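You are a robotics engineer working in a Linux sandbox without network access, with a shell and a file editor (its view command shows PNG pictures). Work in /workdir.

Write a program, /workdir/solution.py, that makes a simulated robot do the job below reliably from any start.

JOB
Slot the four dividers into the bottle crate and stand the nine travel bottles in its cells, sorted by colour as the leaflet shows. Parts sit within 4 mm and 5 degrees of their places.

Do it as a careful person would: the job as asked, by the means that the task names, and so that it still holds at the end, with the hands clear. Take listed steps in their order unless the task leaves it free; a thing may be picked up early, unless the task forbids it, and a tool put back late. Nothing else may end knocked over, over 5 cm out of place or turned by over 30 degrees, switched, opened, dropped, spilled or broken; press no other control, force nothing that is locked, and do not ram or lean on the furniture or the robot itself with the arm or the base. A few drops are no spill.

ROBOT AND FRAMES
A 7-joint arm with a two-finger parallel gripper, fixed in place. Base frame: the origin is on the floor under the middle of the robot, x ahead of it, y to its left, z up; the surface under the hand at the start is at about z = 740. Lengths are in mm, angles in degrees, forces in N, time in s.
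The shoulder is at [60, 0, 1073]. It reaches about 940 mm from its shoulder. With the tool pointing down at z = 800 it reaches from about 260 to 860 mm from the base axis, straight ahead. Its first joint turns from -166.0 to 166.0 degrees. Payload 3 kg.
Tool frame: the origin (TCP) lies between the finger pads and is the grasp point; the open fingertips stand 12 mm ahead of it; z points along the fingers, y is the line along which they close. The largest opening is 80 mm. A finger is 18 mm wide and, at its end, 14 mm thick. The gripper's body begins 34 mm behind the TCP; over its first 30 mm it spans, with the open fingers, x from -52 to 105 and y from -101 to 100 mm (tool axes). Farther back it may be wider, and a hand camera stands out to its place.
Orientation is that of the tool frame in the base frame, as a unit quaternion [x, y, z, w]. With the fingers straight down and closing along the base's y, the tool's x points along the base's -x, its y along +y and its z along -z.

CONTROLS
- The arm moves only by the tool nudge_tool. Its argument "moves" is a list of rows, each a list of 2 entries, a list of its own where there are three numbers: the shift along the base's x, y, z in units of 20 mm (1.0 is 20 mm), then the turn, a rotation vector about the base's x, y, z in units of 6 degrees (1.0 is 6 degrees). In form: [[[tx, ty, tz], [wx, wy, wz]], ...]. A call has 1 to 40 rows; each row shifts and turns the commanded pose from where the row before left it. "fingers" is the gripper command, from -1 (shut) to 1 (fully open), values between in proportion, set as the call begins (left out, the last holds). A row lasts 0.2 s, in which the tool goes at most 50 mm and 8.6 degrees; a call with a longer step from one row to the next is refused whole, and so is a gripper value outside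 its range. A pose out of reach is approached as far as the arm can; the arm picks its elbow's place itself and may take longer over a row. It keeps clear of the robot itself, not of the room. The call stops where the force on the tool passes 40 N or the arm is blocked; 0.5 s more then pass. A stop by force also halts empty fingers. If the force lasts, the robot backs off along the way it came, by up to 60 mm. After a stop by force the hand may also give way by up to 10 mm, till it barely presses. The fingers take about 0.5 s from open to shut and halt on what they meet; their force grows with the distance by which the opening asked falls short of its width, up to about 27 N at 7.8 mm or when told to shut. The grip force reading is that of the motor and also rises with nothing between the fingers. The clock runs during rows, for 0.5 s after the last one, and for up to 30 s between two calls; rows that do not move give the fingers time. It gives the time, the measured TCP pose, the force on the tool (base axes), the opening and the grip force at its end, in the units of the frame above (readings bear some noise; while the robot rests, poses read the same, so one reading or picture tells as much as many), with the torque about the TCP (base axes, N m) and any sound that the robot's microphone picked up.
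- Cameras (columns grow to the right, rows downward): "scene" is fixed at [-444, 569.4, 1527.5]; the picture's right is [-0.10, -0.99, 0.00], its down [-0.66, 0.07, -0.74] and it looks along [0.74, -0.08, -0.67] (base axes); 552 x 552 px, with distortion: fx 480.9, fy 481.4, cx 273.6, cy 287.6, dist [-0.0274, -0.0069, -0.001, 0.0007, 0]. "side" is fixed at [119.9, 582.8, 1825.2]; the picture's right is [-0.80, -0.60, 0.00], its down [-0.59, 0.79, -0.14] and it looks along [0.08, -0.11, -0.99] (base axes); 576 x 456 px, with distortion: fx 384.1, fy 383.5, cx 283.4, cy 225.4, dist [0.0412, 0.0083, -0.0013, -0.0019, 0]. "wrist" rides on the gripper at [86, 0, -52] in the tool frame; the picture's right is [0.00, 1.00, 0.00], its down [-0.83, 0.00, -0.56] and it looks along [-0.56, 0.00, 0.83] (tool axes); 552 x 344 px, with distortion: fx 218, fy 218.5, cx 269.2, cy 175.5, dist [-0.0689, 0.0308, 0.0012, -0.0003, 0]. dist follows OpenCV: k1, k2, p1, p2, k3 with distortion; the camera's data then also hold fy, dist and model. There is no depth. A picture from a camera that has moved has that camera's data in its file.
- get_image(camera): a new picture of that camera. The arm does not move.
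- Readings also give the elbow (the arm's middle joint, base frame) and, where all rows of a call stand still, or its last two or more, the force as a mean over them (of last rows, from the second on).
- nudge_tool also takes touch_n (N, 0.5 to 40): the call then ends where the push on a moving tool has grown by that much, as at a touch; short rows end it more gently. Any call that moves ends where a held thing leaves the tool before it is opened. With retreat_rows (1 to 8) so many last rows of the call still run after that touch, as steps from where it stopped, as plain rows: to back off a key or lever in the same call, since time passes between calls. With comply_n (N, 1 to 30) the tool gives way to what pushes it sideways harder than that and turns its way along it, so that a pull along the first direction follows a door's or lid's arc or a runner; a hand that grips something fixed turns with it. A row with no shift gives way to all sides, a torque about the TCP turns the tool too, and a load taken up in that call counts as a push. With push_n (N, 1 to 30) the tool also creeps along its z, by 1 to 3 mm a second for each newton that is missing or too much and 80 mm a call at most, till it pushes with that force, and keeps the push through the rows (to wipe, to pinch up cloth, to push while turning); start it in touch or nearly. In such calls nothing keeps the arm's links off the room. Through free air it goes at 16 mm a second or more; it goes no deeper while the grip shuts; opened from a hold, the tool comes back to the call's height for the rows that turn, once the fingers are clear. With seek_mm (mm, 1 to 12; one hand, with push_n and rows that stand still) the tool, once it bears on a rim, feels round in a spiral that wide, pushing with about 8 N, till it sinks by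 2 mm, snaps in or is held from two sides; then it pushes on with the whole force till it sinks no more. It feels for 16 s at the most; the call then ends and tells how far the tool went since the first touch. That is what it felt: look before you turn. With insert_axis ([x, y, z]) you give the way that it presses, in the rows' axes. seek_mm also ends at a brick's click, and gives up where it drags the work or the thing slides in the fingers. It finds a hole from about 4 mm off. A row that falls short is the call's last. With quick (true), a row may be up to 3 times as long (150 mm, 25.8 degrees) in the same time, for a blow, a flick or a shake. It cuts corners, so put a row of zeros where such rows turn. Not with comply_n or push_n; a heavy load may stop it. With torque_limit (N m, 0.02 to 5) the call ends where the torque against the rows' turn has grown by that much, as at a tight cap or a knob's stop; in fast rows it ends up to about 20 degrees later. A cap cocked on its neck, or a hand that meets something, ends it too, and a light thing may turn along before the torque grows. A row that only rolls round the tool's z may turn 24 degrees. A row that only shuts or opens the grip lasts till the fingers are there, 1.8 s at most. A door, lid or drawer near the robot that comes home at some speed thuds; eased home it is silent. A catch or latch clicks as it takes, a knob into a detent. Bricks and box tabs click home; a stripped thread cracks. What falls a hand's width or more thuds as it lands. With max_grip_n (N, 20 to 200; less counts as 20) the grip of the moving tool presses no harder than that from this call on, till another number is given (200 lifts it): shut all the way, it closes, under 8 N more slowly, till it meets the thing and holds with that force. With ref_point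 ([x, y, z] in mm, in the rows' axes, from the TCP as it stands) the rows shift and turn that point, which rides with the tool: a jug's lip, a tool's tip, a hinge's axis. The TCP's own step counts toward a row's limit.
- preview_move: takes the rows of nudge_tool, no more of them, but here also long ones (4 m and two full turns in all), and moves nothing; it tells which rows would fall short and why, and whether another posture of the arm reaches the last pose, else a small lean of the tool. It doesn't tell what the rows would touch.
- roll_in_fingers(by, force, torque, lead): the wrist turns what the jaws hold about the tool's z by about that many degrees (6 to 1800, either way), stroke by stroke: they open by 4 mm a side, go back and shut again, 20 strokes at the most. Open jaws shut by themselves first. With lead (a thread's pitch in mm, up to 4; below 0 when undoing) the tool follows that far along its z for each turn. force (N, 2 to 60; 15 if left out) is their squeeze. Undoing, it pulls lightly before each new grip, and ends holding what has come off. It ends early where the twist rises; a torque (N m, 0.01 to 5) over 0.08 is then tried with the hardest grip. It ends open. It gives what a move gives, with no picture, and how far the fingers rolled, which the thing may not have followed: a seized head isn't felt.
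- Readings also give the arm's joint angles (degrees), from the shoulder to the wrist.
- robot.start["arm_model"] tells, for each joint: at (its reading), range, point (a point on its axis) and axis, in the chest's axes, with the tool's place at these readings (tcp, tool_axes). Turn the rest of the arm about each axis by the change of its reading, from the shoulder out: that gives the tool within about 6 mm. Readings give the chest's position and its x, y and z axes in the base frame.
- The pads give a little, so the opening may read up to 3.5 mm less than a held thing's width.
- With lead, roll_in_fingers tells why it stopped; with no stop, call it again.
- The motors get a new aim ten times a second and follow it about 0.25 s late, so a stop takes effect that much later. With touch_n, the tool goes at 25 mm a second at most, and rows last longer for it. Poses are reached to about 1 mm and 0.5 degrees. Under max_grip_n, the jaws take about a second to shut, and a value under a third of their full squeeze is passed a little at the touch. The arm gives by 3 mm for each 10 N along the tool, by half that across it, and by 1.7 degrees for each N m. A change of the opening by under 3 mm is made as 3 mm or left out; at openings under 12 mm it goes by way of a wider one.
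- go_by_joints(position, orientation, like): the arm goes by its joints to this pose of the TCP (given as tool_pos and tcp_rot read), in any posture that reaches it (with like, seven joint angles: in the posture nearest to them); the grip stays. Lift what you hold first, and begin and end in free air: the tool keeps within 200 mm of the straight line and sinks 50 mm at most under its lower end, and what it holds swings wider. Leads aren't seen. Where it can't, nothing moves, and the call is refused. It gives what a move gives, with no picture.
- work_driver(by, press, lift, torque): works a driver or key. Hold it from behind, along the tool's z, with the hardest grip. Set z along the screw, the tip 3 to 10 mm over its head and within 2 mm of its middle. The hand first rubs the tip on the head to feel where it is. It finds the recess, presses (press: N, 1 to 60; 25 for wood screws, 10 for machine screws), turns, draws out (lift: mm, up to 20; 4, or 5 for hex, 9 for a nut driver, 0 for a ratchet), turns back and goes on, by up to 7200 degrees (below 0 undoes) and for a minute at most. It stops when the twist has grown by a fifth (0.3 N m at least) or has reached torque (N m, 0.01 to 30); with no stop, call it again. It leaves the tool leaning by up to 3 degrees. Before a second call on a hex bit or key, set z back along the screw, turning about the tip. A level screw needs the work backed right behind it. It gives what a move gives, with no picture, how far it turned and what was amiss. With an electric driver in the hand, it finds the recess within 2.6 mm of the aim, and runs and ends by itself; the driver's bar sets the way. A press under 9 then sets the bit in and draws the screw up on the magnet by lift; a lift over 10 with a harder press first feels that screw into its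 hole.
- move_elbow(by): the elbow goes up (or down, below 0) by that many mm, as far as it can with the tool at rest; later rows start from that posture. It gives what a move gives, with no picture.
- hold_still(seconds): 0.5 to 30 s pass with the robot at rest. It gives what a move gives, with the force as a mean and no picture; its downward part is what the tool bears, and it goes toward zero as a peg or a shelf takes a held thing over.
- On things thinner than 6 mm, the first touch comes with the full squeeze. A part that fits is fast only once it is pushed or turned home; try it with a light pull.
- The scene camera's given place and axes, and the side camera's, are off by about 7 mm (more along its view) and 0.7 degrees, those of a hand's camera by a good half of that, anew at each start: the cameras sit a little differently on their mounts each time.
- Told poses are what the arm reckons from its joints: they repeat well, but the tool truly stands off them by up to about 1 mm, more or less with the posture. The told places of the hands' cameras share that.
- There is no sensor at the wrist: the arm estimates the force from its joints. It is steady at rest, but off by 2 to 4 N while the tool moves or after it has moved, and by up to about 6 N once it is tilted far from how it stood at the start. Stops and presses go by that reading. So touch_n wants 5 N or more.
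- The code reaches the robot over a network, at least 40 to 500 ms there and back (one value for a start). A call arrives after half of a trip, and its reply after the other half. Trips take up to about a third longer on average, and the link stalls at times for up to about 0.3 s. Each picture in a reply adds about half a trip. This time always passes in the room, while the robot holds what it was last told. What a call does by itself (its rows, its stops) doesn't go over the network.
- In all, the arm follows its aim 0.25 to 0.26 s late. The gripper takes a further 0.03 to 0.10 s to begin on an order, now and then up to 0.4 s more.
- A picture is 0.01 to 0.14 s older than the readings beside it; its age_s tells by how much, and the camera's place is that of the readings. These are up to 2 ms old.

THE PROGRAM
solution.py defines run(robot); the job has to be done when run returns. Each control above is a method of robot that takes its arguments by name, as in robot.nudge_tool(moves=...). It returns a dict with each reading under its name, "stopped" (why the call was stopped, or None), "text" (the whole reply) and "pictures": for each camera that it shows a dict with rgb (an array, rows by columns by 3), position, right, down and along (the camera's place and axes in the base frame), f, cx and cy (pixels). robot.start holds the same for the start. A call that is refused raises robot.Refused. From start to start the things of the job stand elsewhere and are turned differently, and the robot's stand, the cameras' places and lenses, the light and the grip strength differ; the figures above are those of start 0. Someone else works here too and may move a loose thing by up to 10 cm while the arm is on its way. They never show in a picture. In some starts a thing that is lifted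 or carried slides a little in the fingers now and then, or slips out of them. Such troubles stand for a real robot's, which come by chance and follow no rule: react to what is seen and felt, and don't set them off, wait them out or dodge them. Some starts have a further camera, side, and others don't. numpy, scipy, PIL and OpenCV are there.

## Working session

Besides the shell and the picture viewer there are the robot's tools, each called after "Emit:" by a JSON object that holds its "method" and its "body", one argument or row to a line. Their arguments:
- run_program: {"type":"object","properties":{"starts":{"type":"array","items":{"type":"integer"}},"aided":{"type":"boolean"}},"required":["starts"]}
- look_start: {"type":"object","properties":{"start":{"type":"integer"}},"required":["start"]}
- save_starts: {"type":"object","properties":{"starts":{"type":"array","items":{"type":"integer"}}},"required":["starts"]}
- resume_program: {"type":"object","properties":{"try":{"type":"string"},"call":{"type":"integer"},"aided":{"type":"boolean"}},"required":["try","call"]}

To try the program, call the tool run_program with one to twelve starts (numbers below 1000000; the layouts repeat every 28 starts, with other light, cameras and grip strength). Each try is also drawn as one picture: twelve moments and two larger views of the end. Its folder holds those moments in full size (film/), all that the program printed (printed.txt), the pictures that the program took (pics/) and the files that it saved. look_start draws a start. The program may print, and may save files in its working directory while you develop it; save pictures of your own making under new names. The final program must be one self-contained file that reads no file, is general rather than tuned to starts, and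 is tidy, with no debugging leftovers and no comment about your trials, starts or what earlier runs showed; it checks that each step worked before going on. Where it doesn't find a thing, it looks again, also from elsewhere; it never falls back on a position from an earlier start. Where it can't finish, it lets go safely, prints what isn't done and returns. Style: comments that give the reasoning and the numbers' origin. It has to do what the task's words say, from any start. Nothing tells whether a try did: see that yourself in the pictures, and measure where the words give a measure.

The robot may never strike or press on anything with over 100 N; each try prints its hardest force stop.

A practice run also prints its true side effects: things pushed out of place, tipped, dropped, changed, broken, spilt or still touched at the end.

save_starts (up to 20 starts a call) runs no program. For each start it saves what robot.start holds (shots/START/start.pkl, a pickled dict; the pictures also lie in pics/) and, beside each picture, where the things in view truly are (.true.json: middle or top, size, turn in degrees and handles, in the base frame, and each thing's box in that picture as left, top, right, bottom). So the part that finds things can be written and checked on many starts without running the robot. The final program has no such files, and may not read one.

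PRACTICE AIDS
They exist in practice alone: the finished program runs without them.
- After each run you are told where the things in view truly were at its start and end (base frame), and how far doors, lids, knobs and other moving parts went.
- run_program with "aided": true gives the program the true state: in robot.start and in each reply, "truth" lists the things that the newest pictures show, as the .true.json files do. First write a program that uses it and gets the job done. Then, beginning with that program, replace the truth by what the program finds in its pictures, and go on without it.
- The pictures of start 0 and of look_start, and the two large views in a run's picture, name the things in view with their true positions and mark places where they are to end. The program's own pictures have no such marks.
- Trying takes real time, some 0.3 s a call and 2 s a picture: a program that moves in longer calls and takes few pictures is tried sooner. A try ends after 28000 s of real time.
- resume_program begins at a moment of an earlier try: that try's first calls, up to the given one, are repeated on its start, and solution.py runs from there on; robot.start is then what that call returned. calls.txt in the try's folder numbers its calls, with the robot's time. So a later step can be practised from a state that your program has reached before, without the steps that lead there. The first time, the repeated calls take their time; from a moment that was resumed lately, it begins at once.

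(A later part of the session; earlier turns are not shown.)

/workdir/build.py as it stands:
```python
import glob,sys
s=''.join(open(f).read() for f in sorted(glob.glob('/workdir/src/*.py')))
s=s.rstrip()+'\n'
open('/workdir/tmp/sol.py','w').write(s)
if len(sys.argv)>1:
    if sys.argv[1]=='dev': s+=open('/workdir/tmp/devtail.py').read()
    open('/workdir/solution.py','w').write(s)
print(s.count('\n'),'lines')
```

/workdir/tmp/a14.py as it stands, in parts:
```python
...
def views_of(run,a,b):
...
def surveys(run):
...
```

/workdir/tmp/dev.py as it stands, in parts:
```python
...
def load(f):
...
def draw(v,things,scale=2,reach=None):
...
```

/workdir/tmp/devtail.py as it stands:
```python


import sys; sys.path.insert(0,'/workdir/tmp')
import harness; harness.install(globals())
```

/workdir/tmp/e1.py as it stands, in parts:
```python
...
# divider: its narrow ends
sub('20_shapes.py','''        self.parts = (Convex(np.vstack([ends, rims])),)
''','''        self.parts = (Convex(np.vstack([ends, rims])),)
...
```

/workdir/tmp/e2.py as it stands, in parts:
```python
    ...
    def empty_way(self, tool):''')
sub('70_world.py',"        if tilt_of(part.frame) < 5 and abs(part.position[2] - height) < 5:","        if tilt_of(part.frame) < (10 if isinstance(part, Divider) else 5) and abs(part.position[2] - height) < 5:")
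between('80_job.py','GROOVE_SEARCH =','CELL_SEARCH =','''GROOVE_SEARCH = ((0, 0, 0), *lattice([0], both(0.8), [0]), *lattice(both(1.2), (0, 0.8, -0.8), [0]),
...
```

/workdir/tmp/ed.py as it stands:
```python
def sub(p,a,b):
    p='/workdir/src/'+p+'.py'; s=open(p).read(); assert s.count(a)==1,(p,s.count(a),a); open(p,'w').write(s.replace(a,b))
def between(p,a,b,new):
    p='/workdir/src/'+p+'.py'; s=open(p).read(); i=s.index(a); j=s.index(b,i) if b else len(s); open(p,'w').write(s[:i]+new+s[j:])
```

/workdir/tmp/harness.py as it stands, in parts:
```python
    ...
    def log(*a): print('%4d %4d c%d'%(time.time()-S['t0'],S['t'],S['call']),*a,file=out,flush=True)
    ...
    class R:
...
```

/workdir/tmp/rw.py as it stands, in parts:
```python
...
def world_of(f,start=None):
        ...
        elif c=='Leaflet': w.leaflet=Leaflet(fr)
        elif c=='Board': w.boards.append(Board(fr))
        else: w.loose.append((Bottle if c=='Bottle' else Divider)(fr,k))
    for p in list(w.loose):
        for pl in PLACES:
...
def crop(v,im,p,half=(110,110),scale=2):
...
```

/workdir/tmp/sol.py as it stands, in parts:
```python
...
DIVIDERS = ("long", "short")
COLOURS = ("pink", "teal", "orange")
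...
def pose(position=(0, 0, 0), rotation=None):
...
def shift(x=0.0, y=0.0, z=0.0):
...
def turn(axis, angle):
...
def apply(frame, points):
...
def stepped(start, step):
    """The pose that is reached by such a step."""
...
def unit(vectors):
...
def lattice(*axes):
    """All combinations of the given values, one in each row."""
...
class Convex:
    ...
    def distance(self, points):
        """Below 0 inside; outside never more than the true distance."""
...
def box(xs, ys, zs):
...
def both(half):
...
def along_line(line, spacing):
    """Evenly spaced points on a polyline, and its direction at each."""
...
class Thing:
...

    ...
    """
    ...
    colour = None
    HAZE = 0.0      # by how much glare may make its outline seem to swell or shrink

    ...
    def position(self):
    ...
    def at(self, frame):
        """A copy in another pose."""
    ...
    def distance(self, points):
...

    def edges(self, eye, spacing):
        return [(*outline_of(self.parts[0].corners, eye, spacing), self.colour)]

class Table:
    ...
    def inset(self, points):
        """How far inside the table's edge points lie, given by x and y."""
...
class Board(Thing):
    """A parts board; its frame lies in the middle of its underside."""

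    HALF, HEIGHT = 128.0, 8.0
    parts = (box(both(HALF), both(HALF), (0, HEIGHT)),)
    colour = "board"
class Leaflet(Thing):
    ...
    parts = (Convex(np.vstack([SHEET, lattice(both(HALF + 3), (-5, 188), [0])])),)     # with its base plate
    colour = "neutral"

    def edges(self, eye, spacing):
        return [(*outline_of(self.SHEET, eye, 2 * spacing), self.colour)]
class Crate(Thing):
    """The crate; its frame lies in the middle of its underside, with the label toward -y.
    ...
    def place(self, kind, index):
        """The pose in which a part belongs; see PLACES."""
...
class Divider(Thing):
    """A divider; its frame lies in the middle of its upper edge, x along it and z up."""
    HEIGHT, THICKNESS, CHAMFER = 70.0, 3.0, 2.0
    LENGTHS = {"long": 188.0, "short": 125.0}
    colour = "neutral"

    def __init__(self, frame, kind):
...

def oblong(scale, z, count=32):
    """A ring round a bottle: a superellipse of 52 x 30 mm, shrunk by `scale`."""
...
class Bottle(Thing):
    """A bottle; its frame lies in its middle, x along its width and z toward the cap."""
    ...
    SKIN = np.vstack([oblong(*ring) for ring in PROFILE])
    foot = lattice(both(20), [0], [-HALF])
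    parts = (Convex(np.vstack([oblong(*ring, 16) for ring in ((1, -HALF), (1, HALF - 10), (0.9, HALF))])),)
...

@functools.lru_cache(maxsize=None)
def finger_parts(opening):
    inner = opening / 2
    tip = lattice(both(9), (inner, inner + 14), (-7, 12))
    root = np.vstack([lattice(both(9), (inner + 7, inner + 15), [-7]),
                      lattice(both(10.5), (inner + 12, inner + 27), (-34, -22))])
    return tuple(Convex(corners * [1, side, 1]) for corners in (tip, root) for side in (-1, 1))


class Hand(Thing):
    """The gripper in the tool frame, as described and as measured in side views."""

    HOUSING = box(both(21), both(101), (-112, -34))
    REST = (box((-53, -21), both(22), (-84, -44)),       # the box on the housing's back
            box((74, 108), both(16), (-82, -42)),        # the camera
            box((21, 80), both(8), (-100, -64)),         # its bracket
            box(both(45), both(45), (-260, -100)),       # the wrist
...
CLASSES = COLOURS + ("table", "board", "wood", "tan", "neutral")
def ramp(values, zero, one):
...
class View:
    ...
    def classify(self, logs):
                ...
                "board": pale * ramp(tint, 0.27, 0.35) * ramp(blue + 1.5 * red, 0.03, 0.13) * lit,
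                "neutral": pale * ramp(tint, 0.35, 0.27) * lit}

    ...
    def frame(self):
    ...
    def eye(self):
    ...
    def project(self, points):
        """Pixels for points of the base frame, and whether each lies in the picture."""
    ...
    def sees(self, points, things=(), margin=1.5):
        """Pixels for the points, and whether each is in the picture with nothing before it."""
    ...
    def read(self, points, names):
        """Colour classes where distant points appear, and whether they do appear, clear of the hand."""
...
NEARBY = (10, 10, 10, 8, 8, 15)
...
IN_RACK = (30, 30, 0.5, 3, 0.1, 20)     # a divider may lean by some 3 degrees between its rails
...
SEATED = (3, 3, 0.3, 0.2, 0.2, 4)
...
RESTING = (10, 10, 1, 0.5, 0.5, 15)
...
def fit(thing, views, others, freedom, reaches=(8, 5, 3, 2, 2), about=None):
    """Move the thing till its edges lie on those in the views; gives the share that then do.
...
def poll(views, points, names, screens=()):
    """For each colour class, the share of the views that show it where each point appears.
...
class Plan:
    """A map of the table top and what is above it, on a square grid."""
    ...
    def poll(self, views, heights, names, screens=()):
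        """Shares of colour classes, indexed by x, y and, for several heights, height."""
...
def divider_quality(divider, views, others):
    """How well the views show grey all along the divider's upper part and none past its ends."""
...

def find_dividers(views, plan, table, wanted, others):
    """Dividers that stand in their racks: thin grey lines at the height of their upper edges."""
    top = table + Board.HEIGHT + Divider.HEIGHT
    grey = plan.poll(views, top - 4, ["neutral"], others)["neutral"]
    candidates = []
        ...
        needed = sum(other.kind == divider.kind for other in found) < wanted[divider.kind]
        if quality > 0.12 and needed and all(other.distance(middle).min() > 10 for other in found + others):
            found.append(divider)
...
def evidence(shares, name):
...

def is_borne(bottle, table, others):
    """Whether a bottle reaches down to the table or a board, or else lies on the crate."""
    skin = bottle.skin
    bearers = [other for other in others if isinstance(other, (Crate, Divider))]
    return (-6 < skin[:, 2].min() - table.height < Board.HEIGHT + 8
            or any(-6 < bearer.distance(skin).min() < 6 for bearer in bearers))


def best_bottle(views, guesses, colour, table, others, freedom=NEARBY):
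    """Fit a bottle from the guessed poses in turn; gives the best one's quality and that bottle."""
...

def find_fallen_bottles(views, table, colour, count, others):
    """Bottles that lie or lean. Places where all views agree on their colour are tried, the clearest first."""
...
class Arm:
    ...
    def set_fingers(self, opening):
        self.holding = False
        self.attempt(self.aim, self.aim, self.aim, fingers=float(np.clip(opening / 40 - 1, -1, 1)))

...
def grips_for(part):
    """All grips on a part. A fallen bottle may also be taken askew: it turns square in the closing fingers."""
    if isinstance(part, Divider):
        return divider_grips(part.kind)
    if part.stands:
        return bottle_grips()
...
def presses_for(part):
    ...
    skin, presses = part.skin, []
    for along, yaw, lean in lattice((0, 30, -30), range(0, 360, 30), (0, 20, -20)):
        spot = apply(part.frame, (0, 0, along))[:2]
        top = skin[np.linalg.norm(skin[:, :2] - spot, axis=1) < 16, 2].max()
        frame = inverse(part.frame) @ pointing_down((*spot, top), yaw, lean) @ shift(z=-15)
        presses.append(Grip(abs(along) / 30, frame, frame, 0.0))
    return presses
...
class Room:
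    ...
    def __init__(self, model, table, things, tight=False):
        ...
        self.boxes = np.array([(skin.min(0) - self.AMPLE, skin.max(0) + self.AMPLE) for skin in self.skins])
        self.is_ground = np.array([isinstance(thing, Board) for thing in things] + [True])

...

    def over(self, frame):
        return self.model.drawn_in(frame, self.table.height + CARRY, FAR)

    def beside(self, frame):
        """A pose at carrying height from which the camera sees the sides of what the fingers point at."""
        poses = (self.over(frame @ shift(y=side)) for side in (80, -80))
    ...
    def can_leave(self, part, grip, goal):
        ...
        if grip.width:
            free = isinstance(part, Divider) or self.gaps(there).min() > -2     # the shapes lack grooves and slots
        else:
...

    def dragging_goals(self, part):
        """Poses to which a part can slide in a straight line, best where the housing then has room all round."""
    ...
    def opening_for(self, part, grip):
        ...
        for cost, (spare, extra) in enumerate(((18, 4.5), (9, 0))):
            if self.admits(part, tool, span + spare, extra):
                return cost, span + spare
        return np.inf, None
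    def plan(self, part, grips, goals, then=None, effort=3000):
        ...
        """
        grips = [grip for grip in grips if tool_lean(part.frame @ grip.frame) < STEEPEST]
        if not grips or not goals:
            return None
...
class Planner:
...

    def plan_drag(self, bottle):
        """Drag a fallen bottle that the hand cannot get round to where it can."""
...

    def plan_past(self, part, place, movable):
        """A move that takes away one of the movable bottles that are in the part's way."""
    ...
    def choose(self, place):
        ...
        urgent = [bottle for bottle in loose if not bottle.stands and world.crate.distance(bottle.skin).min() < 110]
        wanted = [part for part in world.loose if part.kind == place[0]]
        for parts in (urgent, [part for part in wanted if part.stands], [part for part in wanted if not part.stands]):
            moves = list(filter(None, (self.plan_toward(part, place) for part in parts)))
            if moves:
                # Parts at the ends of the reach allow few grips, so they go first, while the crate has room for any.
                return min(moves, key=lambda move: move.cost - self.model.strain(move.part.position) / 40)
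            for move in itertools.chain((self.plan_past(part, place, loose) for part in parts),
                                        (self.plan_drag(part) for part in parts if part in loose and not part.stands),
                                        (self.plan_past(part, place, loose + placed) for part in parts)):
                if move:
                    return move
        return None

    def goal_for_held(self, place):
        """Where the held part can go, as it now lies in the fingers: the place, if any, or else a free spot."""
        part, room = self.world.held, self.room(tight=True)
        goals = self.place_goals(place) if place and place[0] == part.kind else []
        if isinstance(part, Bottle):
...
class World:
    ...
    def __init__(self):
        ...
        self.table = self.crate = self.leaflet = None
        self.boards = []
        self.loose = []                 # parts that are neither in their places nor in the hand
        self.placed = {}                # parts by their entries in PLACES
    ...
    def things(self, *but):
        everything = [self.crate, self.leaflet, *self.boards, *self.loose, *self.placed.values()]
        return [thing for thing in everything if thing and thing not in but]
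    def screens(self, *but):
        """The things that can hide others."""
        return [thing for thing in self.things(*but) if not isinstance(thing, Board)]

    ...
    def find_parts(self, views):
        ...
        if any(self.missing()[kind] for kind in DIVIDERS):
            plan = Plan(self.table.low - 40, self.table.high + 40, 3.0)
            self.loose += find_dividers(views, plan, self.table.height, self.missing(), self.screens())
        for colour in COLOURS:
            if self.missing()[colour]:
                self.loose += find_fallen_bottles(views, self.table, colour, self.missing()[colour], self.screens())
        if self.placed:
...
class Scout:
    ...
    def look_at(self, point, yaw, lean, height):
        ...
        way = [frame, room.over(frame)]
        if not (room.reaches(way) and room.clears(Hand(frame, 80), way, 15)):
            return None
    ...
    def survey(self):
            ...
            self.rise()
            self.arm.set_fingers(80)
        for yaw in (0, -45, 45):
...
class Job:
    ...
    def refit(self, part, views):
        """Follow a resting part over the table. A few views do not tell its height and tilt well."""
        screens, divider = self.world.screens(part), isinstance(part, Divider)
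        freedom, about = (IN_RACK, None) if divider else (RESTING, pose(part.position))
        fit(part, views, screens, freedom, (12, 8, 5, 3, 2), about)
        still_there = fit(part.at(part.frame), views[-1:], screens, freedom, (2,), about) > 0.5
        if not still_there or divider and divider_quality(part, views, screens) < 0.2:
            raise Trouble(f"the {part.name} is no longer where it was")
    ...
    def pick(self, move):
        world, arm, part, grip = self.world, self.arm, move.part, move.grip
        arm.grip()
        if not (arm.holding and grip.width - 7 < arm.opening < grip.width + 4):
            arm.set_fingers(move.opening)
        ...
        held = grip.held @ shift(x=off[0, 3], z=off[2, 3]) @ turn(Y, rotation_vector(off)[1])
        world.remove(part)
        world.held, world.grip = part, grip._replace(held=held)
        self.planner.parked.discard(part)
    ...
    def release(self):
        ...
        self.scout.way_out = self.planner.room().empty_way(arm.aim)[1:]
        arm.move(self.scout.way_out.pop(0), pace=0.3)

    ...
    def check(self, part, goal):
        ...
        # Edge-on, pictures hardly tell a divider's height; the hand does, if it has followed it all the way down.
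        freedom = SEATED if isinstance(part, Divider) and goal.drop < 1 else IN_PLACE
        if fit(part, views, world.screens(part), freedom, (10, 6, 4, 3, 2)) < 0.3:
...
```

```bash
cd /workdir; python3 - <<'E'
import sys; sys.path.insert(0,'tmp')
from ed import *
sub('80_job','arm.move(self.scout.way_out.pop(0), pace=0.3)','arm.attempt(self.scout.way_out.pop(0), pace=0.3)')
sub('40_find','''        if quality > 0.12 and needed and all(other.distance(middle).min() > 10 for other in found + others):''',
'''        free = table.inset(middle).min() > 0 and all(other.distance(middle).min() > 10 for other in found + others)
        if quality > 0.15 and needed and free:''')
sub('30_view','''                "neutral": pale * ramp(tint, 0.35, 0.27) * lit}''','''                "neutral": pale * ramp(tint, 0.35, 0.27) * lit,
                "light": logs[..., 1] / np.log(256)}''')
sub('20_shapes','''    LENGTHS = {"long": 188.0, "short": 125.0}
''','''    LENGTHS = {"long": 188.0, "short": 125.0}
    SLOTS = {"long": (Crate.PITCH_X / 2, -HEIGHT / 4), "short": (Crate.PITCH_Y / 2, -HEIGHT * 3 / 4)}   # their middles
''')
sub('20_shapes','''    def edges(self, eye, spacing):
        """Seen edge-on''','''    def ring(self, out):
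        """Points in its plane, so far outside its outline."""
        corners = lattice(both(self.half + out), [0], (-self.HEIGHT - out, out))
        return along_line(corners[[0, 1, 3, 2, 0]], 12)[0]

    def edges(self, eye, spacing):
        """Seen edge-on''')
sub('40_find','''def is_borne(bottle, table, others):
    """Whether a bottle reaches down to the table or a board, or else lies on the crate."""
    skin = bottle.skin
    bearers = [other for other in others if isinstance(other, (Crate, Divider))]
    return (-6 < skin[:, 2].min() - table.height < Board.HEIGHT + 8
''','''def is_borne(part, table, others):
    """Whether a part reaches down to the table, a board or a rack, or else lies on the crate or another part."""
    skin = part.skin
    bearers = [other for other in others if isinstance(other, (Crate, Divider, Bottle if isinstance(part, Divider) else ()))]
    return (-6 < skin[:, 2].min() - table.height < Board.HEIGHT + Rack.HEIGHT + 4
''')
sub('20_shapes','''def oblong(scale''','''class Rack(Thing):
    """The pair of rails in which a divider stood; its frame lies in the middle of its underside."""

    HEIGHT = 14.0

    def __init__(self, divider):
        super().__init__(divider.frame @ shift(z=-Divider.HEIGHT))
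        self.parts = (box(both(0.6 * divider.half), both(8), (0, self.HEIGHT)),)


def oblong(scale''')
between('40_find','def find_fallen_bottles',None,'''def locate_bottle(views, spot, colour, table, others):
    """The fallen bottle that best explains its colour at a spot, and before it its quality."""
    high = spot[2] > table.height + Divider.HEIGHT    # then it may lie on top of the dividers
    floors = table.height + np.array([0, Crate.FLOOR + Divider.HEIGHT - 5][:1 + high])
    guesses = [guess for floor in floors for guess in guess_fallen_bottle(views, np.r_[spot[:2], floor], colour, others)]
    quality, bottle = best_bottle(views, guesses, colour, table, others)
    if bottle:      # poses moved by a cap's length, or turned end for end, are easily mixed up
        guesses = [bottle.frame @ turn(X, flip) @ shift(z=along) for flip in (0, 180) for along in (0, -20, -10, 20)]
        quality, bottle = best_bottle(views, guesses, colour, table, others)
    return quality, bottle


def face_slots(divider, views, others):
    """Turn a fallen divider's frame the right way up, which only its slots tell: they show as dark lines."""
    x, z = Divider.SLOTS[divider.kind]
    points = lattice(np.add.outer(both(x), (0, -7, 7)).ravel(), [0], z + np.arange(-12, 13, 4))
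    frames = [divider.frame, divider.frame @ shift(z=-Divider.HEIGHT) @ turn(Y, 180)]
    light = [poll(views, apply(frame, points), ["light"], others)["light"].reshape(2, 3, -1) for frame in frames]
    divider.frame = frames[np.argmax([np.median(seen[:, 1:].min(1) - seen[:, 0]) for seen in light])]


def plate_quality(divider, views, others):
    """How well the views show grey inside a fallen divider's outline and none round it."""
    inner, outer = (poll(views, apply(divider.frame, divider.ring(out)), ["neutral"], others)["neutral"] for out in (-5, 5))
    return inner.mean() - outer.mean()


def locate_divider(views, spot, kind, table, others):
    """The fallen divider that best explains the grey at a spot, and before it its quality.

    It can lie in any attitude, so a swarm of poses is drawn at random, and the best are bred with ever smaller changes.
    """
    cell, divider, random = 4.0, Divider(np.eye(4), kind), np.random.default_rng(0)
    plan, heights = Plan(spot[:2] - 150, spot[:2] + 151, cell), table.height + np.arange(-8, 150, cell)
    grey = plan.poll(views, heights, ["neutral"], others)["neutral"] * (heights > table.height - 5)
    corner, lift = np.r_[plan.low, heights[0]], Divider.HEIGHT / 2 * Z

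    def mean_grey(turns, places, out):
        points = np.einsum("nij,pj->inp", turns.as_matrix(), divider.ring(out) + lift) + (places - corner).T[..., None]
        return ndimage.map_coordinates(grey, points / cell, order=1).mean(1)

    best = (0.0, None)
    for slope in (10, 45):
        turns = Rotation.from_euler("xyz", random.normal((90, 0, 0), (slope, slope / 2, 180), (4000, 3)), degrees=True)
        places = random.normal(spot, (25, 25, 15), (4000, 3))
        for spread in (10, 7, 5, 3, 2, 1, 0):
            parents = np.argsort(0.8 * mean_grey(turns, places, 6) - mean_grey(turns, places, -5))[:100].repeat(40)
            turns = Rotation.from_rotvec(random.normal(0, spread, (4000, 3)), degrees=True) * turns[parents]
            places = random.normal(places[parents], spread)
        found = divider.at(pose(places[0], turns[0].as_matrix()) @ shift(*lift))
        quality = fit(found, views, others, NEARBY, (6, 4, 3, 2, 2)) * ramp(plate_quality(found, views, others), 0, 0.5)
        if quality > best[0] and is_borne(found, table, others):
            face_slots(found, views, others)
            best = (quality, found)
    return best


def find_fallen_parts(views, table, kind, count, others):
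    """Parts that lie or lean. Places where all views agree on their colour are tried, the clearest first."""
    colour, locate = ("cap", locate_divider) if kind in DIVIDERS else (kind, locate_bottle)
    plan = Plan(table.low - 20, table.high + 20, 10.0)
    columns, heights = lattice(plan.xs, plan.ys), table.height + np.arange(15, 125, 15)
    heat = np.clip(evidence(plan.poll(views, heights, CLASSES, others), colour), 0, None)
    blur = 2.5 if kind in DIVIDERS else 1.2
    heat = ndimage.gaussian_filter(heat, (blur, blur, 0.7)).reshape(len(columns), -1)
    heat[table.inset(columns) < -30] = 0
    found = []
    for _ in range(count + 3):
        if heat.max() < 0.08 or len(found) == count:
            break
        column, level = np.unravel_index(heat.argmax(), heat.shape)
        quality, part = locate(views, np.r_[columns[column], heights[level]], kind, table, others + found)
        tried = columns[[column]]
        if quality > 0.4:
            found.append(part)
            tried = part.skin[:, :2]
        heat[np.linalg.norm(columns[:, None] - tried, axis=-1).min(1) < 30] = 0
    return found


''')
sub('70_world','''        for colour in COLOURS:
            if self.missing()[colour]:
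                self.loose += find_fallen_bottles(views, self.table, colour, self.missing()[colour], self.screens())''',
'''        for kind in COLOURS + DIVIDERS:
            if self.missing()[kind]:
                self.loose += find_fallen_parts(views, self.table, kind, self.missing()[kind], self.screens())''')
E
python3 build.py dev; cd tmp; cat > a15.py <<'E'
from a14 import *
import sol
L0=sol.locate_divider
def L(*a):
    t=time.time(); r=L0(*a); print('  spot',a[1],'q %.2f'%r[0],'%.1fs'%(time.time()-t)); return r
sol.locate_divider=L
ims=[]
for run,k,kind in [('017_start300',1,'short'),('016_start35',2,'long')]:
    a,b=surveys(run)[k]; w,V=views_of(run,a,b)
    w.loose=[p for p in w.loose if w.table.inset(p.position[None])[0]>0]
    for VV in (V[:len(V)//3],V):
        t=time.time(); F=find_fallen_parts(VV,w.table,kind,1,w.screens())
        for f in F:
            c=apply(f.frame,(0,0,-35)); T=[t for v in V for t in v.d['truth'] if kind in t['name']]; T=min(T,key=lambda t:np.linalg.norm(c-t['centre']))
            print(run,len(VV),c,'x',f.frame[:3,0],'z',f.frame[:3,2],'pq %.2f'%plate_quality(f,VV,w.screens()),T,'%.0fs'%(time.time()-t))
    vs=sorted([v for v in V if v.sees(c[None],w.screens())[1][0]],key=lambda v:np.linalg.norm(v.eye-c))[:3]
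    row=[]
    for v in vs:
        im=draw(v,[f]); cv2.circle(im,tuple((2*v.project(f.position[None])[0][0]).astype(int).tolist()),5,(255,0,0),-1); row.append(crop(v,im,c,(75,75)))
    ims.append(np.hstack(row))
cv2.imwrite('a.png',np.vstack(ims))
E
python3 a15.py
```

```text
2169 lines
  spot [890.   520.   860.02] q 0.00 1.8s
  spot [890.   550.   845.02] q 0.00 1.7s
  spot [920.   530.   830.02] q 0.00 1.7s
  spot [860.   540.   860.02] q 0.00 1.7s
  spot [950.   570.   785.02] q 0.00 3.7s
  spot [980.   540.   785.02] q 0.10 3.5s
  spot [920.   560.   815.02] q 0.27 3.9s
  spot [950.   540.   800.02] q 0.01 4.0sTraceback (most recent call last):
  File "/workdir/tmp/a15.py", line 16, in <module>
    vs=sorted([v for v in V if v.sees(c[None],w.screens())[1][0]],key=lambda v:np.linalg.norm(v.eye-c))[:3]
                                      ^
NameError: name 'c' is not defined
```

View /workdir/tmp/a.png

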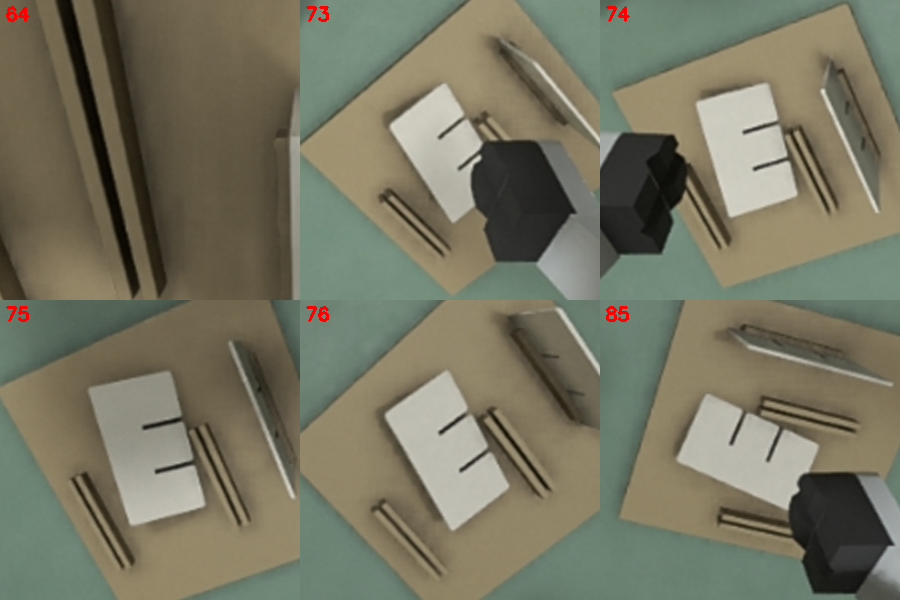

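```bash
cd /workdir; python3 - <<'E'
import sys; sys.path.insert(0,'tmp')
from ed import *
sub('40_find','''    blur = 2.5 if kind in DIVIDERS else 1.2
    heat = ndimage.gaussian_filter(heat, (blur, blur, 0.7)).reshape(len(columns), -1)
''','''    if kind in DIVIDERS:    # a grey patch of their size, unlike the floor beyond the table
        heat = ndimage.gaussian_filter(heat, (2, 2, 0)) - ndimage.gaussian_filter(heat, (8, 8, 0), mode="nearest")
    heat = ndimage.gaussian_filter(heat, (1.2, 1.2, 0.7)).reshape(len(columns), -1)
''')
E
python3 build.py dev; cd tmp; python3 a15.py
```

```text
2170 lines
  spot [ 80.   720.   755.02] q 0.85 2.9s
017_start300 15 [ 83.55 714.9  762.49] x [-0.33  0.94  0.04] z [0.91 0.3  0.28] pq 0.83 {'name': 'short divider', 'centre': [79.0, 715.0, 761.0], 'size': [125.0, 3.0, 70.0], 'yaw': -70.0, 'tilt': 75, 'foot_top_z': [748.0, 775.0]} 4s
  spot [ 80.   720.   755.02] q 0.86 6.9s
017_start300 45 [ 83.15 715.02 762.04] x [-0.33  0.94  0.04] z [0.91 0.3  0.28] pq 0.82 {'name': 'short divider', 'centre': [79.0, 715.0, 761.0], 'size': [125.0, 3.0, 70.0], 'yaw': -70.0, 'tilt': 75, 'foot_top_z': [748.0, 775.0]} 10s
  spot [460.   110.   784.12] q 0.99 3.5s
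016_start35 15 [464.21  81.   774.51] x [ 0.04 -0.96 -0.26] z [-1.   -0.05  0.  ] pq 0.93 {'name': 'long divider', 'centre': [464.0, 81.0, 775.0], 'size': [188.0, 3.0, 70.0], 'yaw': 93.0, 'tilt': 91, 'foot_top_z': [749.0, 800.0]} 4s
  spot [460.   110.   784.12] q 0.98 10.2s
016_start35 45 [464.11  81.25 774.84] x [ 0.04 -0.96 -0.26] z [-1.   -0.04 -0.01] pq 0.94 {'name': 'long divider', 'centre': [464.0, 81.0, 775.0], 'size': [188.0, 3.0, 70.0], 'yaw': 93.0, 'tilt': 91, 'foot_top_z': [749.0, 800.0]} 12s
```

View /workdir/tmp/a.png

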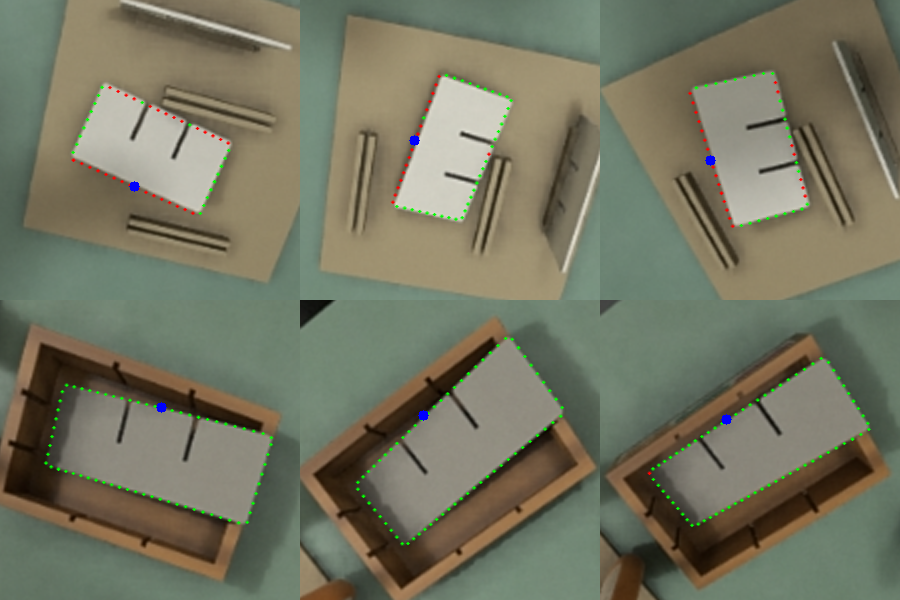

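```bash
cd /workdir; python3 - <<'E'
import sys; sys.path.insert(0,'tmp')
from ed import *
between('40_find','def is_borne','def best_bottle','''def is_borne(bottle, table, others):
    """Whether a bottle reaches down to the table or a board, or else lies on the crate."""
    skin = bottle.skin
    bearers = [other for other in others if isinstance(other, (Crate, Divider))]
    return (-6 < skin[:, 2].min() - table.height < Board.HEIGHT + 8
            or any(-6 < bearer.distance(skin).min() < 6 for bearer in bearers))


''')
sub('40_find',"if quality > best[0] and is_borne(found, table, others):","if quality > best[0]:")
sub('20_shapes','''    colour = "neutral"

    def __init__(self, frame, kind):''','''    SPINE = lattice((0, 30, -30), [0], [-HEIGHT / 2])
    colour = "neutral"

    def __init__(self, frame, kind):''')
sub('20_shapes','''    foot = lattice(both(20), [0], [-HALF])''','''    SPINE = lattice([0], [0], (0, 30, -30))
    foot = lattice(both(20), [0], [-HALF])''')
sub('60_plan','''@functools.lru_cache(maxsize=None)
def bottle_grips():''','''@functools.lru_cache(maxsize=None)
def edge_grips(kind):
    """Grips across the 70 mm of a divider that lies too flat for a finger to get behind it.

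    They end with the fingertips just over the lower of its edges; the rest of the way is felt.
    """
    half, grips = Divider.LENGTHS[kind] / 2, []
    for side, roll, along, skew, lean in lattice((90, -90), (0, 180), np.linspace(-1, 1, 9), range(-15, 16, 5), (0, 8, -8, 16, -16)):
        spot = shift(along * (half - 9), 0, -Divider.HEIGHT / 2) @ turn(X, side + skew) @ turn(Y, lean) @ turn(Z, roll)
        frame = spot @ shift(z=Divider.HEIGHT / 2 * abs(np.sin(np.radians(skew))) - 13.5)
        grips.append(Grip(2 * abs(along) + abs(skew) / 8 + abs(lean) / 8, frame, frame, Divider.HEIGHT))
    return grips


@functools.lru_cache(maxsize=None)
def bottle_grips():''')
sub('60_plan','''        return divider_grips(part.kind)
''','''        return divider_grips(part.kind) + ([] if part.stands else edge_grips(part.kind))
''')
sub('60_plan','''    for along, yaw, lean in lattice((0, 30, -30), range(0, 360, 30), (0, 20, -20)):
        spot = apply(part.frame, (0, 0, along))[:2]
''','''    for index, yaw, lean in itertools.product(range(3), range(0, 360, 30), (0, 20, -20)):
        spot = apply(part.frame, part.SPINE[index])[:2]
''')
sub('60_plan','Grip(abs(along) / 30, frame, frame, 0.0)','Grip(min(index, 1), frame, frame, 0.0)')
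sub('60_plan','isinstance(thing, Board) for thing in things] + [True]','isinstance(thing, (Board, Rack)) for thing in things] + [True]')
sub('60_plan','''    def over(self, frame):
''','''    def over(self, frame):
        """The pose raised to carrying height. A level tool is turned down, or its housing would reach to the leaflet."""
        if tool_lean(frame) > STEEPEST + self.model.SLACK:
            frame = stepped(frame, np.r_[0, 0, 0, (tool_lean(frame) - 35) * unit(np.cross(Z, frame[:3, 2]))])
''')
sub('60_plan','''            free = isinstance(part, Divider) or self.gaps(there).min() > -2     # the shapes lack grooves and slots''',
'''            free = goal.place and isinstance(part, Divider) or self.gaps(there).min() > -2     # the shapes lack slots''')
sub('60_plan','''    def dragging_goals(self''','''    def cap_goals(self):
        """Poses for a divider flat on the cap of a standing bottle, best one with room round it."""
        goals = []
        for bottle in (thing for thing in self.things if isinstance(thing, Bottle) and thing.stands):
            room = min(thing.distance(bottle.position) for thing in self.things if thing is not bottle and not thing.GROUND)
            top = shift(*bottle.position) @ shift(z=Bottle.HALF + Divider.THICKNESS / 2 + 1.5)
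            goals += [Goal(-min(room, 150) / 40, top @ turn(Z, yaw) @ turn(X, side) @ shift(z=Divider.HEIGHT / 2))
                      for yaw, side in lattice(range(0, 360, 30), (90, -90))]
        return goals

    def dragging_goals(self''')
sub('60_plan','isinstance(thing, (Board, Rack)) for thing in things] + [True]','thing.GROUND for thing in things] + [True]')
sub('20_shapes','''    HAZE = 0.0      # by''','''    GROUND = False  # whether it is so low that it hides nothing and the hand may come close to it
    HAZE = 0.0      # by''')
sub('20_shapes','''    HALF, HEIGHT = 128.0, 8.0
''','''    HALF, HEIGHT, GROUND = 128.0, 8.0, True
''')
sub('20_shapes','''    HEIGHT = 14.0
''','''    HEIGHT, GROUND = 14.0, True
''')
sub('70_world','if not isinstance(thing, Board)]','if not thing.GROUND]')
sub('70_world','        self.boards = []\n','        self.boards, self.racks = [], []\n')
sub('70_world','*self.boards, *self.loose','*self.boards, *self.racks, *self.loose')
sub('60_plan','''            if self.admits(part, tool, span + spare, extra):
                return cost, span + spare''','''            opening = min(span + spare, Hand.WIDEST)
            if self.admits(part, tool, opening, extra):
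                return cost, opening''')
sub('20_shapes','''    HOUSING = box(''','''    WIDEST = 80.0
    HOUSING = box(''')
sub('75_scout','Hand(frame, 80)','Hand(frame, Hand.WIDEST)')
sub('75_scout','set_fingers(80)','set_fingers(Hand.WIDEST)')
sub('50_arm','opening / 40 - 1','2 * opening / Hand.WIDEST - 1')
sub('60_plan','''        grips = [grip for grip in grips if tool_lean(part.frame @ grip.frame) < STEEPEST]
''','''        steepest = 100 if isinstance(part, Divider) else STEEPEST     # a divider may lie high on a bottle's cap
        grips = [grip for grip in grips if tool_lean(part.frame @ grip.frame) < steepest]
''')
between('60_plan','    def plan_drag(self, bottle):','    def plan_past','''    def plan_onto_cap(self, divider, place, ignored=()):
        """Lay a fallen divider on a bottle's cap, where the hand has room to take it by its faces."""
        room, goals = self.room(divider, *ignored), self.place_goals(place)[:2]
        plain = [grip for grip in divider_grips(divider.kind) if grip.cost <= 3]
        return room.plan(divider, self.grips_on(divider), room.cap_goals(), effort=10000,
                         then=lambda goal: room.plan(divider.at(goal.frame), plain, goals))

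    def plan_stand(self, divider):
        """Stand a bottle on a free spot, if all that keeps a divider lying is the want of a cap with room round it."""
        room = self.room(divider)
        grips = [grip for grip in edge_grips(divider.kind) if tool_lean(divider.frame @ grip.frame) < STEEPEST]
        if any(room.admits(divider, divider.frame @ grip.frame, Hand.WIDEST) for grip in grips):
            bottles = [part for part in self.world.loose if isinstance(part, Bottle) and part not in self.parked]
            return next(filter(None, (self.plan_aside(bottle) for bottle in bottles if bottle.stands)), None)
        return None

    def plan_drag(self, part):
        """Drag a fallen part that the hand cannot get round to where it can. How a divider will then lie is not known."""
        room = self.room(part)
        return room.plan(part, presses_for(part), room.dragging_goals(part),
                         then=lambda goal: isinstance(part, Divider) or self.plan_aside(part.at(goal.frame), [part]))

    def plan_toward(self, part, place, ignored=()):
        """A move that takes the part to the place, or else is a step on the way there."""
        move = None
        if place[0] == part.kind and (part.stands or isinstance(part, Divider)):
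            move = self.room(part, *ignored).plan(part, self.grips_on(part), self.place_goals(place))
        if move or part in self.parked:
            return move
        move = self.plan_aside(part, ignored) if isinstance(part, Bottle) else self.plan_onto_cap(part, place, ignored)
        return move and move._replace(cost=move.cost + 100)

''')
between('60_plan','        wanted = [part for part in world.loose if part.kind == place[0]]','    def goal_for_held','''        wanted = [part for part in world.loose if part.kind == place[0]]
        standing, fallen = ([part for part in wanted if part.stands == stands] for stands in (True, False))
        # A fallen divider may lie on the crate; a fallen bottle is easier to get at once the others are gone.
        for parts in (urgent, fallen, standing) if place[0] in DIVIDERS else (urgent, standing, fallen):
            moves = list(filter(None, (self.plan_toward(part, place) for part in parts)))
            if moves:
                # Parts at the ends of the reach allow few grips, so they go first, while the crate has room for any.
                return min(moves, key=lambda move: move.cost - self.model.strain(move.part.position) / 40)
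            for move in itertools.chain((self.plan_stand(part) for part in parts if isinstance(part, Divider)),
                                        (self.plan_past(part, place, loose) for part in parts),
                                        (self.plan_drag(part) for part in parts if not part.stands),
                                        (self.plan_past(part, place, loose + placed) for part in parts if placed)):
                if move:
                    return move
        return None

''')
sub('70_world','''        if isinstance(part, Divider):
            return fit(part, views, screens, IN_RACK, (6, 4, 3, 2)) * divider_quality(part, views, screens) > 0.12
''','''        if isinstance(part, Divider) and part.stands:
            return fit(part, views, screens, IN_RACK, (6, 4, 3, 2)) * divider_quality(part, views, screens) > 0.12
        if isinstance(part, Divider):
            return fit(part, views, screens, NEARBY, (6, 4, 3, 2)) * plate_quality(part, views, screens) > 0.3
''')
sub('80_job','''        screens, divider = self.world.screens(part), isinstance(part, Divider)
        freedom, about = (IN_RACK, None) if divider else (RESTING, pose(part.position))''','''        screens, racked = self.world.screens(part), isinstance(part, Divider) and part.stands
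        freedom, about = (IN_RACK, None) if racked else (RESTING, pose(part.position))''')
sub('80_job','if not still_there or divider and','if not still_there or racked and')
sub('80_job','''        arm.grip()
''','''        if grip.width == Divider.HEIGHT:    # its edges are 3 mm thick, so the fingertips go down to what it lies on
            arm.feel(arm.aim @ shift(z=8))
        arm.grip()
''')
sub('80_job','''        world.remove(part)
        world.held, world.grip''','''        if isinstance(part, Divider) and part.stands and not world.in_crate(part):
            world.racks.append(Rack(part))
        world.remove(part)
        world.held, world.grip''')
sub('80_job','freedom = SEATED if isinstance(part, Divider) and goal.drop < 1','freedom = SEATED if isinstance(part, Divider) and goal.drop < 1')
E
cat >> tmp/harness.py <<'E'
    # practice only: let dividers fall on purpose, to have scenes for the recovery
    if os.path.exists('/workdir/tmp/INJECT'):
        cfg=eval(open('/workdir/tmp/INJECT').read()); carry0=Job.carry; choose0=Planner.choose; N=dict(n=0)
        def carry(j,goal):
            if 'rng' not in N: N['rng']=np.random.default_rng(int(abs(j.world.crate.position[0])*1000))
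            part=j.world.held; N['n']+=1
            if isinstance(part,G['Divider']) and N['n'] in cfg['which']:
                f=N['rng'].choice(cfg['f']); j.scout.rise(); a=j.arm.joints; b=j.arm.model.solve(j.planner.room().over(goal.frame@j.world.grip.held),slack=5)
                j.arm.travel(j.arm.model.chain(a+f*(b-a))[0]@G['shift'](z=float(N['rng'].uniform(0,cfg['low'])))); log('PRINT INJECT %.2f'%f)
                j.arm.set_fingers(20); raise G['Trouble']('injected')
            return carry0(j,goal)
        class Done(BaseException): pass
        def choose(p,place):
            if place[0] not in G['DIVIDERS']: raise Done
            return choose0(p,place)
        Job.carry=carry; Planner.choose=choose; work0=Job.work
        def work(j):
            try: work0(j)
            except Done: pass
        Job.work=work
E
python3 - <<'E'
s=open('/workdir/tmp/rw.py').read()
s=s.replace("        elif c=='Board': w.boards.append(Board(fr))\n","        elif c=='Board': w.boards.append(Board(fr))\n        elif c=='Rack': w.racks.append(Rack(Divider(fr@shift(z=70),'short')))\n")
open('/workdir/tmp/rw.py','w').write(s)
E
python3 build.py dev; cd tmp; cat > a16.py <<'E'
from a14 import *
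for run,k,kind in [('017_start300',1,'short'),('016_start35',2,'long')]:
    a,b=surveys(run)[k]; w,V=views_of(run,a,b); w0,_=world_of(R(run,surveys(run)[0][1]))
    w.loose=[p for p in w.loose if w.table.inset(p.position[None])[0]>0]
    w.racks=[Rack(p) for p in w0.loose if isinstance(p,Divider) and all(np.linalg.norm(q.position-p.position)>20 for q in w.loose)]
    w.loose+=find_fallen_parts(V[:15],w.table,kind,1,w.screens())
    K=Kinematics(pickle.load(open('/workdir/shots/%d/start.pkl'%(int(run.split('start')[1])%28),'rb'))); P=Planner(K,w)
    for i in range(4):
        t=time.time(); pl=w.undone()[0]; m=P.choose(pl)
        if not m: print('NONE',time.time()-t); break
        A=m.part.frame@m.grip.frame; B=m.goal.frame@m.grip.held
        print(run,pl,m.part.kind,'c%.1f'%m.cost,'w',m.grip.width,m.opening,m.grip.frame[:3,3],'lean %d/%d'%(tool_lean(A),tool_lean(B)),m.goal.place,m.goal.frame[:3,3],'%.0fs'%(time.time()-t),K.solve(A,K.solve(P.room().over(A))))
        w.remove(m.part); m.part.frame=m.goal.frame if not m.goal.place else w.crate.place(*m.goal.place); w.loose.append(m.part); w.settle(m.part)
        if not m.goal.place and m.part.stands: P.parked.add(m.part)
        if m.goal.place: break
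print(K.low,K.high)
E
timeout 550 python3 a16.py
```

```text
2228 lines
017_start300 ('short', 1) short c103.7 w 70.0 79.0 [-12.15   4.12 -33.9 ] lean 13/21 None [445.07 526.79 876.02] 5s [ 89.73  58.83  -0.99  70.43  -5.36  63.44 -16.88]
017_start300 ('short', 1) short c8.1 w 3.0 21.0 [ 45.   0. -22.] lean 89/0 ('short', 1) [309.85 433.9  819.49] 0s [  78.19   65.77   -9.75   65.68  -52.6   116.85 -133.22]
016_start35 ('long', 1) long c100.7 w 70.0 79.0 [-85.   13.5 -35. ] lean 15/0 None [658.43 149.35 875.12] 3s [  17.91   13.77    5.14  148.62   47.06   17.96 -114.86]
016_start35 ('long', 1) long c9.1 w 3.0 12.0 [-60.   0. -22.] lean 89/0 ('long', 1) [495.05  70.56 818.61] 0s [-11.61  52.36   6.9   90.25  56.31 108.09 -56.08]
[-154.  -89. -154.   38. -154.  -23. -199.] [154.  89. 154. 167. 154. 169. 109.]
```

```bash
cd /workdir; echo "dict(which=[],f=[0],low=0)" > tmp/INJECT; sed -n 196,200p runs/017_start300/calls.txt; sed -n 149,153p runs/016_start35/calls.txt
```

```text
196 407.0 s nudge_tool
197 409.2 s nudge_tool
198 410.6 s go_by_joints
199 412.5 s nudge_tool
200 415.1 s go_by_joints
149 272.4 s get_image
150 273.5 s nudge_tool
151 278.5 s nudge_tool
152 280.6 s nudge_tool
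153 282.2 s nudge_tool
```

Emit:
{"method": "resume_program", "body": {
  "try": "016_start35",
  "call": 153,
  "aided": true
}}

```text
start 35: the program crashed; ended at 355 s after 57 calls; force stops 0; side effects: none; picture: runs/018_start35/film.png
truly, at the start (base frame, mm): long divider middle [590.0, 450.0, 783.0], turned -97.0 degrees; short divider middle [464.0, 466.0, 783.0], turned -97.0 degrees; long divider middle [523.0, 418.0, 783.0], turned -97.0 degrees; short divider middle [398.0, 434.0, 783.0], turned -97.0 degrees; pink travel bottle middle [488.0, -224.0, 814.0], turned -68.0 degrees; pink travel bottle middle [403.0, -129.0, 814.0], turned 34.0 degrees; pink travel bottle middle [653.0, -525.0, 755.0], turned 77.0 degrees; teal travel bottle middle [578.0, 16.0, 755.0], turned -5.0 degrees; teal travel bottle middle [474.0, -324.0, 814.0], turned -61.0 degrees; teal travel bottle middle [383.0, -254.0, 814.0], turned 164.0 degrees; orange travel bottle middle [375.0, -326.0, 814.0], turned -59.0 degrees; orange travel bottle middle [567.0, -220.0, 814.0], turned -99.0 degrees; orange travel bottle middle [508.0, -98.0, 814.0], turned 110.0 degrees; parts board middle [493.0, 442.0, 751.0], turned -97.0 degrees; bottle crate middle [475.0, 70.0, 767.0], turned -90.0 degrees
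truly, at the end (base frame, mm): long divider middle [464.0, 81.0, 775.0], turned 93.0 degrees; short divider middle [464.0, 466.0, 783.0], turned -97.0 degrees; long divider middle [523.0, 418.0, 783.0], turned -97.0 degrees; short divider middle [398.0, 434.0, 783.0], turned -97.0 degrees; pink travel bottle middle [488.0, -224.0, 814.0], turned -68.0 degrees; pink travel bottle middle [403.0, -129.0, 814.0], turned 34.0 degrees; pink travel bottle middle [653.0, -525.0, 755.0], turned 77.0 degrees; teal travel bottle middle [640.0, 180.0, 806.0], turned -28.0 degrees; teal travel bottle middle [474.0, -324.0, 814.0], turned -61.0 degrees; teal travel bottle middle [383.0, -254.0, 814.0], turned 164.0 degrees; orange travel bottle middle [375.0, -326.0, 814.0], turned -59.0 degrees; orange travel bottle middle [567.0, -220.0, 814.0], turned -99.0 degrees; orange travel bottle middle [508.0, -98.0, 814.0], turned 110.0 degrees; bottle crate middle [475.0, 70.0, 767.0], turned -90.0 degrees; parts board middle [475.0, -220.0, 744.0], turned -90.0 degrees; leaflet middle [844.0, 36.0, 873.0], turned -88.0 degrees
Traceback (most recent call last):
  File "/workdir/tmp/harness.py", line 79, in run
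    try: run0(R(robot))
         ~~~~^^^^^^^^^^
  File "solution.py", line 2221, in run
    job.work()
    ~~~~~~~~^^
  File "/workdir/tmp/harness.py", line 100, in work
    try: work0(j)
         ~~~~~^^^
  File "solution.py", line 2185, in work
    self.scout.survey()
    ~~~~~~~~~~~~~~~~~^^
  File "/workdir/tmp/harness.py", line 35, in g
    r=f(self,*a,**k)
  File "solution.py", line 1922, in survey
    world.find_parts(views)
    ~~~~~~~~~~~~~~~~^^^^^^^
  File "solution.py", line 1749, in find_parts
    self.loose += find_dividers(views, plan, self.table.height, self.missing(), self.screens())
                  ~~~~~~~~~~~~~^^^^^^^^^^^^^^^^^^^^^^^^^^^^^^^^^^^^^^^^^^^^^^^^^^^^^^^^^^^^^^^^
  File "solution.py", line 841, in find_dividers
    free = table.inset(middle).min() > 0 and all(other.distance(middle).min() > 10 for other in found + others)
           ^^^^^^^^^^^
AttributeError: 'numpy.float64' object has no attribute 'inset'
```

```bash
cd /workdir; python3 - <<'E'
import sys; sys.path.insert(0,'tmp')
from ed import *
sub('40_find','def find_dividers(views, plan, table, wanted, others):','def find_dividers(views, table, wanted, others):')
sub('40_find','    top = table + Board.HEIGHT + Divider.HEIGHT\n','    plan, top = Plan(table.low - 40, table.high + 40, 3.0), table.height + Board.HEIGHT + Divider.HEIGHT\n')
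sub('70_world','''            plan = Plan(self.table.low - 40, self.table.high + 40, 3.0)
            self.loose += find_dividers(views, plan, self.table.height, self.missing(), self.screens())''','''            self.loose += find_dividers(views, self.table, self.missing(), self.screens())''')
E
python3 build.py dev
```

```text
2227 lines
```

Emit:
{"method": "resume_program", "body": {
  "try": "016_start35",
  "call": 153,
  "aided": true
}}

```text
start 35: the program ran to its end; ended at 643 s after 189 calls; force stops 0; side effects: none; picture: runs/019_start35/film.png
truly, at the start (base frame, mm): long divider middle [590.0, 450.0, 783.0], turned -97.0 degrees; short divider middle [464.0, 466.0, 783.0], turned -97.0 degrees; long divider middle [523.0, 418.0, 783.0], turned -97.0 degrees; short divider middle [398.0, 434.0, 783.0], turned -97.0 degrees; pink travel bottle middle [488.0, -224.0, 814.0], turned -68.0 degrees; pink travel bottle middle [403.0, -129.0, 814.0], turned 34.0 degrees; pink travel bottle middle [653.0, -525.0, 755.0], turned 77.0 degrees; teal travel bottle middle [578.0, 16.0, 755.0], turned -5.0 degrees; teal travel bottle middle [474.0, -324.0, 814.0], turned -61.0 degrees; teal travel bottle middle [383.0, -254.0, 814.0], turned 164.0 degrees; orange travel bottle middle [375.0, -326.0, 814.0], turned -59.0 degrees; orange travel bottle middle [567.0, -220.0, 814.0], turned -99.0 degrees; orange travel bottle middle [508.0, -98.0, 814.0], turned 110.0 degrees; parts board middle [493.0, 442.0, 751.0], turned -97.0 degrees; bottle crate middle [475.0, 70.0, 767.0], turned -90.0 degrees
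truly, at the end (base frame, mm): long divider middle [495.0, 70.0, 784.0], turned 90.0 degrees; short divider middle [475.0, 40.0, 784.0], turned -180.0 degrees; long divider middle [455.0, 71.0, 784.0], turned 90.0 degrees; short divider middle [475.0, 101.0, 784.0], turned -180.0 degrees; pink travel bottle middle [488.0, -224.0, 814.0], turned -68.0 degrees; pink travel bottle middle [403.0, -129.0, 814.0], turned 34.0 degrees; pink travel bottle middle [653.0, -525.0, 755.0], turned 77.0 degrees; teal travel bottle middle [641.0, 180.0, 806.0], turned -28.0 degrees; teal travel bottle middle [474.0, -324.0, 814.0], turned -61.0 degrees; teal travel bottle middle [383.0, -254.0, 814.0], turned 164.0 degrees; orange travel bottle middle [375.0, -326.0, 814.0], turned -59.0 degrees; orange travel bottle middle [567.0, -220.0, 814.0], turned -99.0 degrees; orange travel bottle middle [508.0, -98.0, 814.0], turned 110.0 degrees; bottle crate middle [475.0, 70.0, 767.0], turned -90.0 degrees; parts board middle [488.0, 443.0, 751.0], turned -97.0 degrees
```

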